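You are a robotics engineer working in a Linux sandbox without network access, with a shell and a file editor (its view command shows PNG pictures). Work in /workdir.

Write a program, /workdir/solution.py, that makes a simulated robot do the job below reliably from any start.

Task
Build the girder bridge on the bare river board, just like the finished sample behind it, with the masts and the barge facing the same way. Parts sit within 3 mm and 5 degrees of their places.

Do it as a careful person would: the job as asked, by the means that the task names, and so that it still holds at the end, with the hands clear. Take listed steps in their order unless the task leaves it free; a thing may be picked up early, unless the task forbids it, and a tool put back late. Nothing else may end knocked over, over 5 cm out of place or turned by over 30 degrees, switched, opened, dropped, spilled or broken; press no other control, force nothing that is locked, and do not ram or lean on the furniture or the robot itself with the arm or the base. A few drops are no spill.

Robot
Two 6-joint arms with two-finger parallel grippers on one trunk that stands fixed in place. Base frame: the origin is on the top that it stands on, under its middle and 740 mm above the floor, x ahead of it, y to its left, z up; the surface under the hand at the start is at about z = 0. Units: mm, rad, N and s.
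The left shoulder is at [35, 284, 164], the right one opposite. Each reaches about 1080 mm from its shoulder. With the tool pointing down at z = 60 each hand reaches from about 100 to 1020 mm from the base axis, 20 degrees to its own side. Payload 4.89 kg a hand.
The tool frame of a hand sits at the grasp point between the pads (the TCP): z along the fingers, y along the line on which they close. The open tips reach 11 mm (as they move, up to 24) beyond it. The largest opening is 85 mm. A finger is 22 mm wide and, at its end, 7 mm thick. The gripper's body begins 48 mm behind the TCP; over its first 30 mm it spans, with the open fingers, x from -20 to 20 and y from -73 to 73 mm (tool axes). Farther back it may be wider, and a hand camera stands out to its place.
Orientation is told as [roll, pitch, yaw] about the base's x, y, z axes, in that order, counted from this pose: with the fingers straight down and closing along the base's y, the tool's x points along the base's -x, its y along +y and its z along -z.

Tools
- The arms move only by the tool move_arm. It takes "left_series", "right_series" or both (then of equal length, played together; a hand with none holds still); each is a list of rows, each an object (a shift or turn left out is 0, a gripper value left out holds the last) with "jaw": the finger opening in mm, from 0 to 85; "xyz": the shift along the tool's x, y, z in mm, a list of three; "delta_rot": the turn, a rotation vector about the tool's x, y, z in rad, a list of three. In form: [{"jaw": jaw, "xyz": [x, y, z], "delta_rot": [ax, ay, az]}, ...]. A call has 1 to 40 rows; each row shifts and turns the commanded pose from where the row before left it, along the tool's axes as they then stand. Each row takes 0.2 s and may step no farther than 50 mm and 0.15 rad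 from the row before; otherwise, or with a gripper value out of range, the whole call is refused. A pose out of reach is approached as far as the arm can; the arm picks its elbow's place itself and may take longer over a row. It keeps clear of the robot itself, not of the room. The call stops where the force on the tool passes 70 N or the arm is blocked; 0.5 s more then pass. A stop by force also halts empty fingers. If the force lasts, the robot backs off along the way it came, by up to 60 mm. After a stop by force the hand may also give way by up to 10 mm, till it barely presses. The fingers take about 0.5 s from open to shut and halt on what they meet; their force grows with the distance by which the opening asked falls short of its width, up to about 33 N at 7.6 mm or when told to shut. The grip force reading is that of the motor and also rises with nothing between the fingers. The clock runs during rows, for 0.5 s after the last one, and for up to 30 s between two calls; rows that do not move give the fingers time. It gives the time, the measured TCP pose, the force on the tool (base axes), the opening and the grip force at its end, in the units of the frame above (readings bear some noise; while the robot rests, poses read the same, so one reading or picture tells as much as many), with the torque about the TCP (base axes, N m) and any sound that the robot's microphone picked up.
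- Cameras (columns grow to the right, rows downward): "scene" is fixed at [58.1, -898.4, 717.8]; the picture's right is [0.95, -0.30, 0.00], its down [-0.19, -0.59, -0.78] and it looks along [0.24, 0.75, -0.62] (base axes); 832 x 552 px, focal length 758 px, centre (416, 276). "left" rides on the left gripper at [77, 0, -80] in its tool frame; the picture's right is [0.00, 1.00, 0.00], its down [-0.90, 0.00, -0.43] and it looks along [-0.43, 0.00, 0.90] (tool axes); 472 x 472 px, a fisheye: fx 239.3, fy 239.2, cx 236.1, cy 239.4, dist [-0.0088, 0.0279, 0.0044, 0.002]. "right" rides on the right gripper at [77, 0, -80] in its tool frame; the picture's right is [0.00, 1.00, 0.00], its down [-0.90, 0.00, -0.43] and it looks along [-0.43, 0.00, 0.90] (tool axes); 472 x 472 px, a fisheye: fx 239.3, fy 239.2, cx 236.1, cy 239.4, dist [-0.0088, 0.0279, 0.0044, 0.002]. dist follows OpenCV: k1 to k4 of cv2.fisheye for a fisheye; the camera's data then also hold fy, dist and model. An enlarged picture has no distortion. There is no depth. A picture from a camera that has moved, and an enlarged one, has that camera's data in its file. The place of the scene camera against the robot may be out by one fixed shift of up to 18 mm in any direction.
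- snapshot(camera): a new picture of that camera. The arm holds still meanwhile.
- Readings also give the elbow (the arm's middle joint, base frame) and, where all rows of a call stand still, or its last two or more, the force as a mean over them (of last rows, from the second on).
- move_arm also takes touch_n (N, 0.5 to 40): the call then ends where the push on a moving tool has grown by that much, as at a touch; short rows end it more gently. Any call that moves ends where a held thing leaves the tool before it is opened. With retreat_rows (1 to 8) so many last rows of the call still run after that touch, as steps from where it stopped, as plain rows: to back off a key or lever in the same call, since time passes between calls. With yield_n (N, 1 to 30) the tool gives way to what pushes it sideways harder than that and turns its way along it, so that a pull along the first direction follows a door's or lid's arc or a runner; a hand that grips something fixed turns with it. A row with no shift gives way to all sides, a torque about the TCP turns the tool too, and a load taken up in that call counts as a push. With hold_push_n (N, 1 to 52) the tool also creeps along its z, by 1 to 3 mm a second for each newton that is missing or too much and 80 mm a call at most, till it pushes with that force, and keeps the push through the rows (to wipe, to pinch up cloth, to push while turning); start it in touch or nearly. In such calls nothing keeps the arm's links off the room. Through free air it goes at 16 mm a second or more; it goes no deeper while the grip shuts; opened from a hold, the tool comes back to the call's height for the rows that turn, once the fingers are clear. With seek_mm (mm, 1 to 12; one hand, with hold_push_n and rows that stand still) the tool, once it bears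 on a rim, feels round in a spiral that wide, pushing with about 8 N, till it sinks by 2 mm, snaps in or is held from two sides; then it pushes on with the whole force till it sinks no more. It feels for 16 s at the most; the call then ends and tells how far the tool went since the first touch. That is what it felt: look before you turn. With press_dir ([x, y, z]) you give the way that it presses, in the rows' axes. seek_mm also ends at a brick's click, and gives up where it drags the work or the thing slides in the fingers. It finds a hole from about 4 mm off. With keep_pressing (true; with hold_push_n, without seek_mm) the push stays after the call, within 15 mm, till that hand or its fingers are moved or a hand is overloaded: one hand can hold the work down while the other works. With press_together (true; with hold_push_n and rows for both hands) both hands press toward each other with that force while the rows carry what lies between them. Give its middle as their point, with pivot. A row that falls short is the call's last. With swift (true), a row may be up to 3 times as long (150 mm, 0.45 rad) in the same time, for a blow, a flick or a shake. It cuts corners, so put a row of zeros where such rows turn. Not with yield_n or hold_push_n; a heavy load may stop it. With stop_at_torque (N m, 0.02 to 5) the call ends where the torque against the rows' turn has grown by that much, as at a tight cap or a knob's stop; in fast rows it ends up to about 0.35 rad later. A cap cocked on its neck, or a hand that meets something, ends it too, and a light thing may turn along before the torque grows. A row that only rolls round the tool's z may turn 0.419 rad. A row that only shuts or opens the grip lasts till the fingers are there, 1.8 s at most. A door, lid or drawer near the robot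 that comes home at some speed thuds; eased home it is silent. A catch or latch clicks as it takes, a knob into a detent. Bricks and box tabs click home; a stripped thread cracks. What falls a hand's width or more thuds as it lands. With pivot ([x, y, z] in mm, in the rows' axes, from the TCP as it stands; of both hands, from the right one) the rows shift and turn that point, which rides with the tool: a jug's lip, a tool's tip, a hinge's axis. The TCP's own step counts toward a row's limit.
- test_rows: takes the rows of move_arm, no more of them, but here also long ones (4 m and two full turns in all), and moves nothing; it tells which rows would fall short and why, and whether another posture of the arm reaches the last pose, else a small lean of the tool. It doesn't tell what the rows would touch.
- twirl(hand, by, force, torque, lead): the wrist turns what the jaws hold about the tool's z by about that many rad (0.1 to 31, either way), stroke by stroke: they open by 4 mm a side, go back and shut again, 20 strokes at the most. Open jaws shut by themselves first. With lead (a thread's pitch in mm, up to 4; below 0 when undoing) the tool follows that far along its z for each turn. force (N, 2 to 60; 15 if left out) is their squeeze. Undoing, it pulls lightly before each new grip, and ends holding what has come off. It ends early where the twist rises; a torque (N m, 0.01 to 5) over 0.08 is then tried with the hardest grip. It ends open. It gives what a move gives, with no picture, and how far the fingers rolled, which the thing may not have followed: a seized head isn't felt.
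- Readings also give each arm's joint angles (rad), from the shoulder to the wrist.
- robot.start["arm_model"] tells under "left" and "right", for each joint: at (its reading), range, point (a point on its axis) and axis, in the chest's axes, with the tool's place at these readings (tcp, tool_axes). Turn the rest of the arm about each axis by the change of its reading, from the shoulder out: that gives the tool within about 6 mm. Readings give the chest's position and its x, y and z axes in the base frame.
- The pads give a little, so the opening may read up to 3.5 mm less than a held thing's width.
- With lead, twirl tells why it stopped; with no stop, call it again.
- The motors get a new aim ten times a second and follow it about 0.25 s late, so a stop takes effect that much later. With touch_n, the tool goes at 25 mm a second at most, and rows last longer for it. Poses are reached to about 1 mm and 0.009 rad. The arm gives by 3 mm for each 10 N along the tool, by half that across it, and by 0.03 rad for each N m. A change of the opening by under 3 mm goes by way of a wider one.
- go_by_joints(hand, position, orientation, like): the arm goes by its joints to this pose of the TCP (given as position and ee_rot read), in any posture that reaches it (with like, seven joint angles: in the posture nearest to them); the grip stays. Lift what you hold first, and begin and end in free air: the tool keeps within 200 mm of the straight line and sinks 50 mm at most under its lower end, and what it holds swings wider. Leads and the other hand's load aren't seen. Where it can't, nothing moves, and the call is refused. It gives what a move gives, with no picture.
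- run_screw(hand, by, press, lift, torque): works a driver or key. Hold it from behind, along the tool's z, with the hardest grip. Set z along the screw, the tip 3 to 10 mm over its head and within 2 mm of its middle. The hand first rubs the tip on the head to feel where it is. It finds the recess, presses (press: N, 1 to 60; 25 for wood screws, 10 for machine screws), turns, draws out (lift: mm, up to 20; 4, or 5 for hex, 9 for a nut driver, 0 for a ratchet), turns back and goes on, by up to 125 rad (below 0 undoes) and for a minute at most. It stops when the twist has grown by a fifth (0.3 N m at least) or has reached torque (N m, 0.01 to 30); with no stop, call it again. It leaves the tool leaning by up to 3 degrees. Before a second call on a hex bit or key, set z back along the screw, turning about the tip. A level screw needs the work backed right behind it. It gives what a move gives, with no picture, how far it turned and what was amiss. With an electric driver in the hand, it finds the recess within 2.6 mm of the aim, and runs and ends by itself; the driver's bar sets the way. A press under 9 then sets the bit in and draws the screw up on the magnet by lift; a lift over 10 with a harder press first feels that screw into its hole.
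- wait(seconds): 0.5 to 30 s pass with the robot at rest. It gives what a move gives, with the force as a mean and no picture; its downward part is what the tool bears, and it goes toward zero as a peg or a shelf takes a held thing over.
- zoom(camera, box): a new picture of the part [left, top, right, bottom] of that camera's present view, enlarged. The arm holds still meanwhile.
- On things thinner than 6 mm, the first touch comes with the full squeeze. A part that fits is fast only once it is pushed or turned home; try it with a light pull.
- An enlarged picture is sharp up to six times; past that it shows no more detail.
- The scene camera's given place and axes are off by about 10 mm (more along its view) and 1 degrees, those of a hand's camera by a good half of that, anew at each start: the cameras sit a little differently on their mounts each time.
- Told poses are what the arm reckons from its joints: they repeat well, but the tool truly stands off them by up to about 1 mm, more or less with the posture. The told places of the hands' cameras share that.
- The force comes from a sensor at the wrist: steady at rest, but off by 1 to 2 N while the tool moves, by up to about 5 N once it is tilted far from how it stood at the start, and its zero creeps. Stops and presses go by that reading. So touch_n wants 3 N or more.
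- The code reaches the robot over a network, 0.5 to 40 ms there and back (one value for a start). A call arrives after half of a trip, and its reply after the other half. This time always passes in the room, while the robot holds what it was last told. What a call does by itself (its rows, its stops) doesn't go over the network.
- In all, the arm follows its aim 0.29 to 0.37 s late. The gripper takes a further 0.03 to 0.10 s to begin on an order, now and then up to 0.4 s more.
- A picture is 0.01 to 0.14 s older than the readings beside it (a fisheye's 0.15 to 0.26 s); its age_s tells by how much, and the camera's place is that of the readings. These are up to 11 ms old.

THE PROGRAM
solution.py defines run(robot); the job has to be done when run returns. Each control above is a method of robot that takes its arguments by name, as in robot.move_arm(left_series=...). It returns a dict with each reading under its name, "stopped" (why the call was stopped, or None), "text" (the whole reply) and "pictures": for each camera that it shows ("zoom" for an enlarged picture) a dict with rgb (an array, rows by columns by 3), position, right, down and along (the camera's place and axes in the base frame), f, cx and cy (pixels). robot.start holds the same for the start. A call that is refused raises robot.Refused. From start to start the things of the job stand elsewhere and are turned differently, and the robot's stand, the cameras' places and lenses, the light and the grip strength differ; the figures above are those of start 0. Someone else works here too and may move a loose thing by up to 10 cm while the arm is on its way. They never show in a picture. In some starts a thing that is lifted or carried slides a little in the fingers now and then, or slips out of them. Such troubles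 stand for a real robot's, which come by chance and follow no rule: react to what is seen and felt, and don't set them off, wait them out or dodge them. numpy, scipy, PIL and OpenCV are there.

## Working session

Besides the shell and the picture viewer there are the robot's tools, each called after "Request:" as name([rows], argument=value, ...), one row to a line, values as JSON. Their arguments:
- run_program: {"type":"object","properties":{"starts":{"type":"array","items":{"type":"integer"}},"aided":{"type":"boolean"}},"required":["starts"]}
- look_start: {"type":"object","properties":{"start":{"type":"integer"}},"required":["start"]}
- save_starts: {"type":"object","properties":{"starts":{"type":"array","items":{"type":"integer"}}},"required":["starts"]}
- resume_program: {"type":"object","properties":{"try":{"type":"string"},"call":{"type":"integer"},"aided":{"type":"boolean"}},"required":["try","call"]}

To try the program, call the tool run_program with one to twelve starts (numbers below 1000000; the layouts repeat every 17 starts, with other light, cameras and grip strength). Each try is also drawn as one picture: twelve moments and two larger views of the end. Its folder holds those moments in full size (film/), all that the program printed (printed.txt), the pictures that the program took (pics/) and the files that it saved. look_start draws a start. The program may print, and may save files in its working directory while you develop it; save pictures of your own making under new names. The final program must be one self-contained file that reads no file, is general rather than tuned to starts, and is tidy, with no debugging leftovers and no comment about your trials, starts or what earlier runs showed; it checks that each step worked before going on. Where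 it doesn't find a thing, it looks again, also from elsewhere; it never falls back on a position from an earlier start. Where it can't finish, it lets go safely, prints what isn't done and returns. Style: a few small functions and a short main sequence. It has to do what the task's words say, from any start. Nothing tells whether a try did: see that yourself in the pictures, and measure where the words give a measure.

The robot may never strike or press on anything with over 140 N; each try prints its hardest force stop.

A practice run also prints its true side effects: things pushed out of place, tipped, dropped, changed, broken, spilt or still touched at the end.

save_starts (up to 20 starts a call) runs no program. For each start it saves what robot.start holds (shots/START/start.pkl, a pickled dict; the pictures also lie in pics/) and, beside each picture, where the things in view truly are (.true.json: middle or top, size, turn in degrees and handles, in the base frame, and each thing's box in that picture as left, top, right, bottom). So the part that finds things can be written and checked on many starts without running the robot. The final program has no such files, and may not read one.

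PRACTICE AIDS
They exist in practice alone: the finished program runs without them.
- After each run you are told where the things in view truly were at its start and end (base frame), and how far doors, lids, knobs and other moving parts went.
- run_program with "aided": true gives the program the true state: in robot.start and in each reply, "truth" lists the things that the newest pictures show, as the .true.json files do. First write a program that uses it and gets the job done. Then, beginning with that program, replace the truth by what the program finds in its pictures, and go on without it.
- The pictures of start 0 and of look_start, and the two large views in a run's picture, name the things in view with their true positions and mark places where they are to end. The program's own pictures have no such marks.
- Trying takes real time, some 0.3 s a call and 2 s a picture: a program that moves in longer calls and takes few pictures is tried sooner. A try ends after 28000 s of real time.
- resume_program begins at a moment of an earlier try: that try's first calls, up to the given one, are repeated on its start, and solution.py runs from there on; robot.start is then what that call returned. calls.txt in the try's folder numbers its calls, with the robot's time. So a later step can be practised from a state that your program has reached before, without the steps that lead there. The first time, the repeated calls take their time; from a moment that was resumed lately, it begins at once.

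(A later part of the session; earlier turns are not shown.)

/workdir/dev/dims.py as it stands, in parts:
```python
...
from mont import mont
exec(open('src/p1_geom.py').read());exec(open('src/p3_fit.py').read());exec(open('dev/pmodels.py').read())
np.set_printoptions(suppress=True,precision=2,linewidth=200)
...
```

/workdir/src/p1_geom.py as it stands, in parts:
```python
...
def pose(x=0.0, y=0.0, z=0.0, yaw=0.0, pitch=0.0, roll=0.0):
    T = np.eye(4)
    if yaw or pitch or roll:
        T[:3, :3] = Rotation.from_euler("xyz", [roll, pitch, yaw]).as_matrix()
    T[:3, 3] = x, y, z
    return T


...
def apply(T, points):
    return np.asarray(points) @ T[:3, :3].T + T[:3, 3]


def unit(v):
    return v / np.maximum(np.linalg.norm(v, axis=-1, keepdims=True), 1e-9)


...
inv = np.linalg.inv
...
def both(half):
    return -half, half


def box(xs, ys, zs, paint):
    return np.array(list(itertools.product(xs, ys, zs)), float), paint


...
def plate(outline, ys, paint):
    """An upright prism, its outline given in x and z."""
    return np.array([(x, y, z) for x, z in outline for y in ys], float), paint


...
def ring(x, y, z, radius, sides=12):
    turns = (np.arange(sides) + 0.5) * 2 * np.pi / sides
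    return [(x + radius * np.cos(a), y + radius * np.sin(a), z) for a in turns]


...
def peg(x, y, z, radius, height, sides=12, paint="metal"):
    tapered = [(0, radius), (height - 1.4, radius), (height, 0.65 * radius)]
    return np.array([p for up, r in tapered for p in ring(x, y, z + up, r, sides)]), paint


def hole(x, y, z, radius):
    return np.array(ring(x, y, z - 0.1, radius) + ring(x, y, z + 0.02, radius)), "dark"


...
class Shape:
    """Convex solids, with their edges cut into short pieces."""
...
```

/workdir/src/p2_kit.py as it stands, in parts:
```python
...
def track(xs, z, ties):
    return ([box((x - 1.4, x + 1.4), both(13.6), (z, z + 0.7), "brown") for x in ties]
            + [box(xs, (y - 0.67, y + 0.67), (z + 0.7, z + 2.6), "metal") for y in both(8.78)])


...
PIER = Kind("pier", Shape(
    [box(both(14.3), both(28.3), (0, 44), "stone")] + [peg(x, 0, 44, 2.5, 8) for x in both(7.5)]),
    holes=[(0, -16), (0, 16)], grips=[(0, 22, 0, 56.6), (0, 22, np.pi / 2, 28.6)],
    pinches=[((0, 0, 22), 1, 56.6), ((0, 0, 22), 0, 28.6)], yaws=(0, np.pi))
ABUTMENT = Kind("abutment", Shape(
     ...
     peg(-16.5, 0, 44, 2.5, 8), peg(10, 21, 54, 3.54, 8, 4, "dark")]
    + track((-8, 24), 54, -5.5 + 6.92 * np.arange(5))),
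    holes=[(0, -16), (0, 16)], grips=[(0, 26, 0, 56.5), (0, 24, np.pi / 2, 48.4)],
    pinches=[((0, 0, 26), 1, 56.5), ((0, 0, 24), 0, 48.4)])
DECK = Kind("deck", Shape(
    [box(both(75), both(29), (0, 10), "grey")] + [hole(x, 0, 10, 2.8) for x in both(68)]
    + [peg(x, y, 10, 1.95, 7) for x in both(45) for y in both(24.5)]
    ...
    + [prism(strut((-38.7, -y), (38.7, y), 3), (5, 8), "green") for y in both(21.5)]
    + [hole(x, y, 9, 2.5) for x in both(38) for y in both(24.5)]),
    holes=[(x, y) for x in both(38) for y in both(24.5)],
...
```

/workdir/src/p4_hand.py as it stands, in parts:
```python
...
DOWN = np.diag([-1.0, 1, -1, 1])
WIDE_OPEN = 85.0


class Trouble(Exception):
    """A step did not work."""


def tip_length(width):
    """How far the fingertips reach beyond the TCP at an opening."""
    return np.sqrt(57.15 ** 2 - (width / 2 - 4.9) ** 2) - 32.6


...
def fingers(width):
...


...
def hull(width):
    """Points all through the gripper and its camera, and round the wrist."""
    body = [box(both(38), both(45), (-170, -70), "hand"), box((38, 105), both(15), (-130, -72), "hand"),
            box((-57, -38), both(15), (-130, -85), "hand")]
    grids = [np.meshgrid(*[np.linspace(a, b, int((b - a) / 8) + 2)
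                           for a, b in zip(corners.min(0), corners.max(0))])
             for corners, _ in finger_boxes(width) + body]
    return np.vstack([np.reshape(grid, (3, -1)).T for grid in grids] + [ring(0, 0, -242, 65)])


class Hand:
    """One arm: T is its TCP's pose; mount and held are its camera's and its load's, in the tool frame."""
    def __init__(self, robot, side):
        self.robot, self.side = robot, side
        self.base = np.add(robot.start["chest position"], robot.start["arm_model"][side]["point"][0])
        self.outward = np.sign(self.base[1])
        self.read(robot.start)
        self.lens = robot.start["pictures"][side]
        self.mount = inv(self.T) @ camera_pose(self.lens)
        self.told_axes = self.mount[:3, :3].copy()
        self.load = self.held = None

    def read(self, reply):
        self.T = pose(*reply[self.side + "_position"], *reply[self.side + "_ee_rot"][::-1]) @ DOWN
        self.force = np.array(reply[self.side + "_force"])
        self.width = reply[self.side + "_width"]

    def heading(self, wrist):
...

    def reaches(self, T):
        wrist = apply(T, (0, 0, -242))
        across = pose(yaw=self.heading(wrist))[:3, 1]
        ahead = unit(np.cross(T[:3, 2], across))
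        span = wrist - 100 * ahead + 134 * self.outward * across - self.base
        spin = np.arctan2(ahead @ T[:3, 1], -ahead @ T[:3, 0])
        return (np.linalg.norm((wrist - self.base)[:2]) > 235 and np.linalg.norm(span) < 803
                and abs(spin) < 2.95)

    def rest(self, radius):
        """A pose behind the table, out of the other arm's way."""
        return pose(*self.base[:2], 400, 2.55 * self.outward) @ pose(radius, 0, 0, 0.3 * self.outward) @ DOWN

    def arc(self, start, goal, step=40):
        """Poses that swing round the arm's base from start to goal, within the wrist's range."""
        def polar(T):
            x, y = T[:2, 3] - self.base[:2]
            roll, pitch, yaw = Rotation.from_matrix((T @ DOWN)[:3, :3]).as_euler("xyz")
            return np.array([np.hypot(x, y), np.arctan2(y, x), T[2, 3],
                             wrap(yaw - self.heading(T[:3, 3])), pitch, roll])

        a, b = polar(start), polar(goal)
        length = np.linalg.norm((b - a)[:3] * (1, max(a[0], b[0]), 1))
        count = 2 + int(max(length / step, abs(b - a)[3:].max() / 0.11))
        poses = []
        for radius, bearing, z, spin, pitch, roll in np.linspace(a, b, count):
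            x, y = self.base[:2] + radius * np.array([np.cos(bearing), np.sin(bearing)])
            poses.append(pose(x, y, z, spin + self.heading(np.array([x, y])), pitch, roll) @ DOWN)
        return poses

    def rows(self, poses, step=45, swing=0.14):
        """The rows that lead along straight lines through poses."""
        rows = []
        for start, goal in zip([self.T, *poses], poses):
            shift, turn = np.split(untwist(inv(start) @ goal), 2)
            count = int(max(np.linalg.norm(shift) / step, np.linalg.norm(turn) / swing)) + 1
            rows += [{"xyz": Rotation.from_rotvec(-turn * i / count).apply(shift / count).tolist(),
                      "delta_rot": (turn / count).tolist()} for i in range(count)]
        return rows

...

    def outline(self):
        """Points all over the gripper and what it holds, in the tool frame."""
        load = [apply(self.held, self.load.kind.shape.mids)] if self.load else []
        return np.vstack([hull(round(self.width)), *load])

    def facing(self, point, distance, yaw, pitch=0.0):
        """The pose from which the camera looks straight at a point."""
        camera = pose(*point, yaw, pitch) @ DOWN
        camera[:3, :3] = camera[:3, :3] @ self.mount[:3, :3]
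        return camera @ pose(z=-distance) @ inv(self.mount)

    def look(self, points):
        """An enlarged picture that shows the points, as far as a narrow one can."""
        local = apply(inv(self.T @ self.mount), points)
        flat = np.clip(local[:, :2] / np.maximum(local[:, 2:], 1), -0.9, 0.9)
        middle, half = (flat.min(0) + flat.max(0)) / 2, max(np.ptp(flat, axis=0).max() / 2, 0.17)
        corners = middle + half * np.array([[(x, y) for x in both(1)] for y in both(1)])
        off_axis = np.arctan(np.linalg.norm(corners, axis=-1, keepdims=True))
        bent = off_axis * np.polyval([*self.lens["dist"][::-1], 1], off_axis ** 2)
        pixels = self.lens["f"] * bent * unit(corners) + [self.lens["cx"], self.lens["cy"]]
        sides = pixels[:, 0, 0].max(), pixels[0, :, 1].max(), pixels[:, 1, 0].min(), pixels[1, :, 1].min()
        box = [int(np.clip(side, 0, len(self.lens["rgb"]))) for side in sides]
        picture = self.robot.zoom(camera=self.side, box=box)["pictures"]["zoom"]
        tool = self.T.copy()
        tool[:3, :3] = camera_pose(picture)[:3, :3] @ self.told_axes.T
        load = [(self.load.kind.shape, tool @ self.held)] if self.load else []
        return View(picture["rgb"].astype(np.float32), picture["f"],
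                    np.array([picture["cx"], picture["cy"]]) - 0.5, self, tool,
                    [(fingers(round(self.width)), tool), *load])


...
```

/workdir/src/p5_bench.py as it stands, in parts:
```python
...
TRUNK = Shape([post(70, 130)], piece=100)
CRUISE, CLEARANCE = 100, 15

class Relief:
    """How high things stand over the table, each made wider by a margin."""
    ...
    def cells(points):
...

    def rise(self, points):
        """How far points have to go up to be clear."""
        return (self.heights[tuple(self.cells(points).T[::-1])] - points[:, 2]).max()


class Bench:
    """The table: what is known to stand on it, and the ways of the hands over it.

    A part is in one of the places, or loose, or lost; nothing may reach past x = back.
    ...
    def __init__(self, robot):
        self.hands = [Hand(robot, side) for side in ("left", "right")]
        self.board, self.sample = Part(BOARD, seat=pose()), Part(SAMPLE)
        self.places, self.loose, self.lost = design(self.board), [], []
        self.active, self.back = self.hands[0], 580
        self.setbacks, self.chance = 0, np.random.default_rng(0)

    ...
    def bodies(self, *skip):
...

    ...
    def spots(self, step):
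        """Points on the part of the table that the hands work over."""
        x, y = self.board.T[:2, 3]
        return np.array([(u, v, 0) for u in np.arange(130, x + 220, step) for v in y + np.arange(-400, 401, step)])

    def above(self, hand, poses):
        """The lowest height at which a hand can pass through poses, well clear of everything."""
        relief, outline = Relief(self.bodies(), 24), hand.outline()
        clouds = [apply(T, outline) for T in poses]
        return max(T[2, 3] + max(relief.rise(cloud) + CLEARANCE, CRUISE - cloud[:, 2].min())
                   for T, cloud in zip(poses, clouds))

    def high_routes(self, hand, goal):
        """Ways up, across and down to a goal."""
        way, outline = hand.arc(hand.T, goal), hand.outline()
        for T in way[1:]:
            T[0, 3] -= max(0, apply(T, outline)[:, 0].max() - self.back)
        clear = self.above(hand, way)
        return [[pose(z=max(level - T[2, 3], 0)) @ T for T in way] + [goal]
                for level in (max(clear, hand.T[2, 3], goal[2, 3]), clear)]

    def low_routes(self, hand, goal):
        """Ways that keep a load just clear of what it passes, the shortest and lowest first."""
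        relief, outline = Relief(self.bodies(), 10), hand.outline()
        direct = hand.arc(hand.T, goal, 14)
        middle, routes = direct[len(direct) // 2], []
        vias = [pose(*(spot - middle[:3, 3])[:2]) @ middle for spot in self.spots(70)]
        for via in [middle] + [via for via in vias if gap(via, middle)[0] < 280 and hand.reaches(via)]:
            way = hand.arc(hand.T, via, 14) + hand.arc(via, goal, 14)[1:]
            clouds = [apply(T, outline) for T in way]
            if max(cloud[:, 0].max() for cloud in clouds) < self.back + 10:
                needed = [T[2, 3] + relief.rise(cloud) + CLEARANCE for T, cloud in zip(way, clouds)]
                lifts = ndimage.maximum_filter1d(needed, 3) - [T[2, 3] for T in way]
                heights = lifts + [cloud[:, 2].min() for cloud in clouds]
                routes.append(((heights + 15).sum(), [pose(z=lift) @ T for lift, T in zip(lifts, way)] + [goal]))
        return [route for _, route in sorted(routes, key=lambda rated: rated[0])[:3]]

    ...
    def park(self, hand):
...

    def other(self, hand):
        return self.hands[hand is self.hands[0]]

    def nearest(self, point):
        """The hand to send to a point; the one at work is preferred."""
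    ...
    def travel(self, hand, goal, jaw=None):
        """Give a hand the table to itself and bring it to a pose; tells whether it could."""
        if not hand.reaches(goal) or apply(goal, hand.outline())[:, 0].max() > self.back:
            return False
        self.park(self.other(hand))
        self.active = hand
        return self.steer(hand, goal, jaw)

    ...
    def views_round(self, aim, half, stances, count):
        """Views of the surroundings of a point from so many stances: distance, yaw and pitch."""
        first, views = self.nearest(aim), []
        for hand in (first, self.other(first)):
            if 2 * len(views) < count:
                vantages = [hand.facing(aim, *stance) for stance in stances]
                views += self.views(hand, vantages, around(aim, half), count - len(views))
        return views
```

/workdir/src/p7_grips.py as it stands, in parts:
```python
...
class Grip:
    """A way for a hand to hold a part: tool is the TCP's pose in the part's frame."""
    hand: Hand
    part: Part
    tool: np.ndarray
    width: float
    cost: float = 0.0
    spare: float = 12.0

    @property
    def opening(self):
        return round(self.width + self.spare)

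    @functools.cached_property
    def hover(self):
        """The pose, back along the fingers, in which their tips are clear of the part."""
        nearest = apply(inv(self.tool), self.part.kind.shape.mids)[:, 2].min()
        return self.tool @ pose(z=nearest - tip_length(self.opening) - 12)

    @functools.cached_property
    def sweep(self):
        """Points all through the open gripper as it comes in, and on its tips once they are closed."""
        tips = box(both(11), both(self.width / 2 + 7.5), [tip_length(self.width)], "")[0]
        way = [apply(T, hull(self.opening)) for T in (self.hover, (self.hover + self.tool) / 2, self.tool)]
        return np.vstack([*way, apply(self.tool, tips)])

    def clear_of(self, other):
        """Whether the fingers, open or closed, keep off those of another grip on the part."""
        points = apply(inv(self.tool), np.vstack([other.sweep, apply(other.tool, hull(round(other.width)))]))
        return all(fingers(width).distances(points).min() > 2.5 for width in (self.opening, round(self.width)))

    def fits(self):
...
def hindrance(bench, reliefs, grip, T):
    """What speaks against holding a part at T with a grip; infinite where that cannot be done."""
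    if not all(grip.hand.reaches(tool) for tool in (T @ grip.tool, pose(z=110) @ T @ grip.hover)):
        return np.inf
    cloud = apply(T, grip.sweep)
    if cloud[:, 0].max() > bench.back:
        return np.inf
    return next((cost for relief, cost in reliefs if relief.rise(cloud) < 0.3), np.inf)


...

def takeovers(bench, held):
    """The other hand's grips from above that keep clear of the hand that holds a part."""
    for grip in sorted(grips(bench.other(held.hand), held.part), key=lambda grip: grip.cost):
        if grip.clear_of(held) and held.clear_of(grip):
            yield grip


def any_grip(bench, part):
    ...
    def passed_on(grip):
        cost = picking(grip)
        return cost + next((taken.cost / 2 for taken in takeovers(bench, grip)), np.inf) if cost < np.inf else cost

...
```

```bash
cd /workdir; cp -r src /tmp/src_016; python - <<'E'
import re
def sub(f,a,b,n=1):
    s=open(f).read(); assert s.count(a)>=1,(f,a); assert n==0 or s.count(a)==n,(f,a,s.count(a)); open(f,'w').write(s.replace(a,b))
k='src/p2_kit.py'
sub(k,'''    [box(both(14.3), both(28.3), (0, 44), "stone")] + [peg(x, 0, 44, 2.5, 8) for x in both(7.5)]),
''','''    [box(both(14.3), both(28.3), (0, 44), "stone")] + [peg(x, 0, 44, 2.5, 8) for x in both(7.5)]
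    + [hole(0, y, 0, 3.3) for y in both(16)]),
''')
sub(k,'''    + track((-8, 24), 54, -5.5 + 6.92 * np.arange(5))),
''','''    + [hole(0, y, 0, 3.3) for y in both(16)] + track((-8, 24), 54, -5.5 + 6.92 * np.arange(5))),
''')
sub(k,'''[hole(x, 0, 10, 2.8) for x in both(68)]''','''[hole(x, 0, z, 2.8) for x in both(68) for z in (0, 10)]''')
sub(k,'''[hole(x, y, 9, 2.5) for x in both(38) for y in both(24.5)]''','''[hole(x, y, z, 2.5) for x in both(38) for y in both(24.5) for z in (0, 9)]''')
g='src/p1_geom.py'
sub(g,'''ring(x, y, z - 0.1, radius) + ring(x, y, z + 0.02, radius)''','''ring(x, y, z - 0.03, radius) + ring(x, y, z + 0.03, radius)''')

h='src/p4_hand.py'
sub(h,'''WIDE_OPEN = 85.0
''','''WIDE_OPEN = 85.0
WRIST = pose(z=-242)
JOINT = np.array(ring(0, 0, -30, 62) + ring(0, 0, -50, 42) + ring(0, 0, -60, 18, 6))
UPPER_ARM = Shape([plate([(x, z) for x, z, _ in ring(0, 0, 0, 68)], (0, 210), "robot"),
                   box((0, 485), (78, 200), both(58), "robot")], piece=500)
''')
sub(h,'''    """Points all through the gripper and its camera, and round the wrist."""
    body = [box(both(38), both(45), (-170, -70), "hand")''','''    """Points all through the gripper and its camera."""
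    body = [box(both(38), both(45), (-200, -70), "hand")''')
sub(h,''' for grid in grids] + [ring(0, 0, -242, 65)])''',''' for grid in grids])''')
sub(h,'''        self.load = self.held = None
''','''        self.load = self.held = self.other = None
''')
sub(h,'''        self.force = np.array(reply[self.side + "_force"])
        self.width = reply[self.side + "_width"]
''','''        self.force = np.array(reply[self.side + "_force"])
        self.elbow, self.width = reply[self.side + "_elbow"], reply[self.side + "_width"]
''')
s=open(h).read()
a=s.index('    def reaches(self, T):'); b=s.index('    def rest(self')
s=s[:a]+'''    def posture(self, T):
        """For a pose of the tool: radius, bearing and height of the wrist, and its three turns."""
        wrist = (T @ WRIST)[:3, 3]
        x, y = (wrist - self.base)[:2]
        turns = Rotation.from_matrix((pose(yaw=-self.heading(wrist)) @ T @ DOWN)[:3, :3]).as_euler("YXZ")
        return np.r_[np.hypot(x, y), np.arctan2(y, x), wrist[2], turns]

    def links(self, T):
        """For a pose of the tool: points along the wrist's links, up to the end of the forearm."""
        wrist = (T @ WRIST)[:3, 3]
        across = pose(yaw=self.heading(wrist))[:3, 1]
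        knuckle = wrist - 100 * unit(np.cross(T[:3, 2], across))
        return np.vstack([wrist, np.linspace(knuckle, knuckle + 134 * self.outward * across, 3)])

    def upper_arm(self):
        heading = self.heading((self.T @ WRIST)[:3, 3])
        ahead, _, up = apply(pose(yaw=-heading), self.elbow - self.base)
        return UPPER_ARM, pose(*self.base, heading, -np.arctan2(up, ahead), np.pi * (self.outward > 0))

    def reaches(self, T):
        radius, *_, bend, spin = self.posture(T)
        return (radius > 235 and abs(bend) < 1.15 and abs(spin) < 2.95
                and np.linalg.norm(self.links(T)[-1] - self.base) < 803)

'''+s[b:]
a=s.index('    def arc(self'); b=s.index('    def rows(self')
s=s[:a]+'''    def arc(self, start, goal, step=40):
        """Poses that swing round the arm's base from start to goal, within the wrist's range."""
        a, b = self.posture(start), self.posture(goal)
        length = np.linalg.norm((b - a)[:5] * (1, max(a[0], b[0]), 1, 240, 240))
        count, poses = 2 + int(max(length / step, abs(b - a)[5] / 0.11)), []
        for radius, bearing, z, pitch, bend, spin in np.linspace(a, b, count):
            wrist = np.r_[self.base[:2] + radius * np.array([np.cos(bearing), np.sin(bearing)]), z]
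            poses.append(pose(*wrist, self.heading(wrist), pitch, bend) @ pose(yaw=spin) @ DOWN @ inv(WRIST))
        return poses

'''+s[b:]
a=s.index('    def outline(self'); b=s.index('    def facing(self')
s=s[:a]+'''    @property
    def clearance(self):
        """How high the load is carried: should it slip, it drops out of the fingers and is not dragged."""
        points = apply(self.held, self.load.kind.shape.mids)
        return max(tip_length(self.width) - points[abs(points[:, 0]) < 40, 2].min(initial=99) + 4, CLEARANCE)

    def wrist(self, T):
        return np.vstack(self.links(T)[:, None] + JOINT)

    def outline(self, T):
        """Points all over the wrist, the gripper and what it holds, with the tool at T."""
        load = [apply(T @ self.held, self.load.kind.shape.mids)] if self.load else []
        return np.vstack([self.wrist(T), apply(T, hull(round(self.width))), *load])

'''+s[b:]
s=s.replace('''[(fingers(round(self.width)), tool), *load])''','''[(fingers(round(self.width)), tool), self.upper_arm(), self.other.upper_arm(), *load])''')
s=s.replace('WIDE_OPEN = 85.0','WIDE_OPEN, CLEARANCE = 85.0, 15')
open(h,'w').write(s)

b='src/p5_bench.py'
sub(b,'CRUISE, CLEARANCE = 100, 15','CRUISE = 100')
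sub(b,'''        self.hands = [Hand(robot, side) for side in ("left", "right")]
''','''        self.hands = left, right = Hand(robot, "left"), Hand(robot, "right")
        left.other, right.other = right, left
''')
sub(b,'''        return np.array([(u, v, 0) for u in np.arange(130, x + 220, step) for v in y + np.arange(-400, 401, step)])
''','''        return np.array([(u, v, 0) for u in np.arange(130, x + 220, step) for v in y + np.arange(-400, 401, step)
                         if np.hypot(u, v) > 240])
''')
sub(b,'''        relief, outline = Relief(self.bodies(), 24), hand.outline()
        clouds = [apply(T, outline) for T in poses]
        return max(T[2, 3] + max(relief.rise(cloud) + CLEARANCE, CRUISE - cloud[:, 2].min())
                   for T, cloud in zip(poses, clouds))
''','''        relief = Relief(self.bodies(), 24)
        return max(T[2, 3] + relief.headroom(hand.outline(T)) for T in poses)
''')
sub(b,'''        return (self.heights[tuple(self.cells(points).T[::-1])] - points[:, 2]).max()
''','''        return (self.heights[tuple(self.cells(points).T[::-1])] - points[:, 2]).max()

    def headroom(self, points):
        """How far points have to go up to be well clear, also of things that may have been moved."""
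        return max(self.rise(points) + CLEARANCE, CRUISE - points[:, 2].min())
''')
sub(b,'''        way, outline = hand.arc(hand.T, goal), hand.outline()
        for T in way[1:]:
            T[0, 3] -= max(0, apply(T, outline)[:, 0].max() - self.back)
''','''        way = hand.arc(hand.T, goal)
        for T in way[1:]:
            T[0, 3] -= max(0, hand.outline(T)[:, 0].max() - self.back)
''')
sub(b,'''        relief, outline = Relief(self.bodies(), 10), hand.outline()
        direct = hand.arc(hand.T, goal, 14)
''','''        relief, clearance = Relief(self.bodies(), 10), hand.clearance
        direct = hand.arc(hand.T, goal, 14)
''')
sub(b,'''            clouds = [apply(T, outline) for T in way]
''','''            clouds = [hand.outline(T) for T in way]
''')
sub(b,'relief.rise(cloud) + CLEARANCE for T, cloud in zip(way, clouds)]','relief.rise(cloud) + clearance for T, cloud in zip(way, clouds)]')
sub(b,'''    def other(self, hand):
        return self.hands[hand is self.hands[0]]

''','')
sub(b,'apply(goal, hand.outline())','hand.outline(goal)')
sub(b,'self.park(self.other(hand))','self.park(hand.other)')
sub(b,'(first, self.other(first))','(first, first.other)')
gr='src/p7_grips.py'
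sub(gr,'bench.other(held.hand)','held.hand.other')
sub(gr,'def takeovers(bench, held):','def takeovers(held):')
sub(gr,'takeovers(bench, grip)','takeovers(grip)')
sub(gr,'''    cloud = apply(T, grip.sweep)
    if cloud[:, 0].max() > bench.back:''','''    cloud = grip.cloud(T)
    if cloud[:, 0].max() > bench.back:''')
sub(gr,'''    def clear_of(self, other):''','''    def cloud(self, T):
        """The sweep and points round the wrist, with the part at T."""
        return np.vstack([apply(T, self.sweep), self.hand.wrist(T @ self.tool)])

    def clear_of(self, other):''')
E
sed -n 1,30p src/p4_hand.py
```

```text
# ---------------------------------------------------------------- the hands

DOWN = np.diag([-1.0, 1, -1, 1])
WIDE_OPEN, CLEARANCE = 85.0, 15
WRIST = pose(z=-242)
JOINT = np.array(ring(0, 0, -30, 62) + ring(0, 0, -50, 42) + ring(0, 0, -60, 18, 6))
UPPER_ARM = Shape([plate([(x, z) for x, z, _ in ring(0, 0, 0, 68)], (0, 210), "robot"),
                   box((0, 485), (78, 200), both(58), "robot")], piece=500)


class Trouble(Exception):
    """A step did not work."""


def tip_length(width):
    """How far the fingertips reach beyond the TCP at an opening."""
    return np.sqrt(57.15 ** 2 - (width / 2 - 4.9) ** 2) - 32.6


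def finger_boxes(width):
    tip = tip_length(width)
    links = [(11, 7.5, 38, 0), (7.5, 14, 44, 6), (18, 20, 60, 39), (16, 33, 60, 44)]
    return [box(both(x), (s * width / 2, s * (width / 2 + y)), (tip - back, tip - front), "hand")
            for x, y, back, front in links for s in both(1)] + [
        box(both(22), both(64 + width / 9), (-102, -50), "hand")]


@functools.cache
def fingers(width):
```

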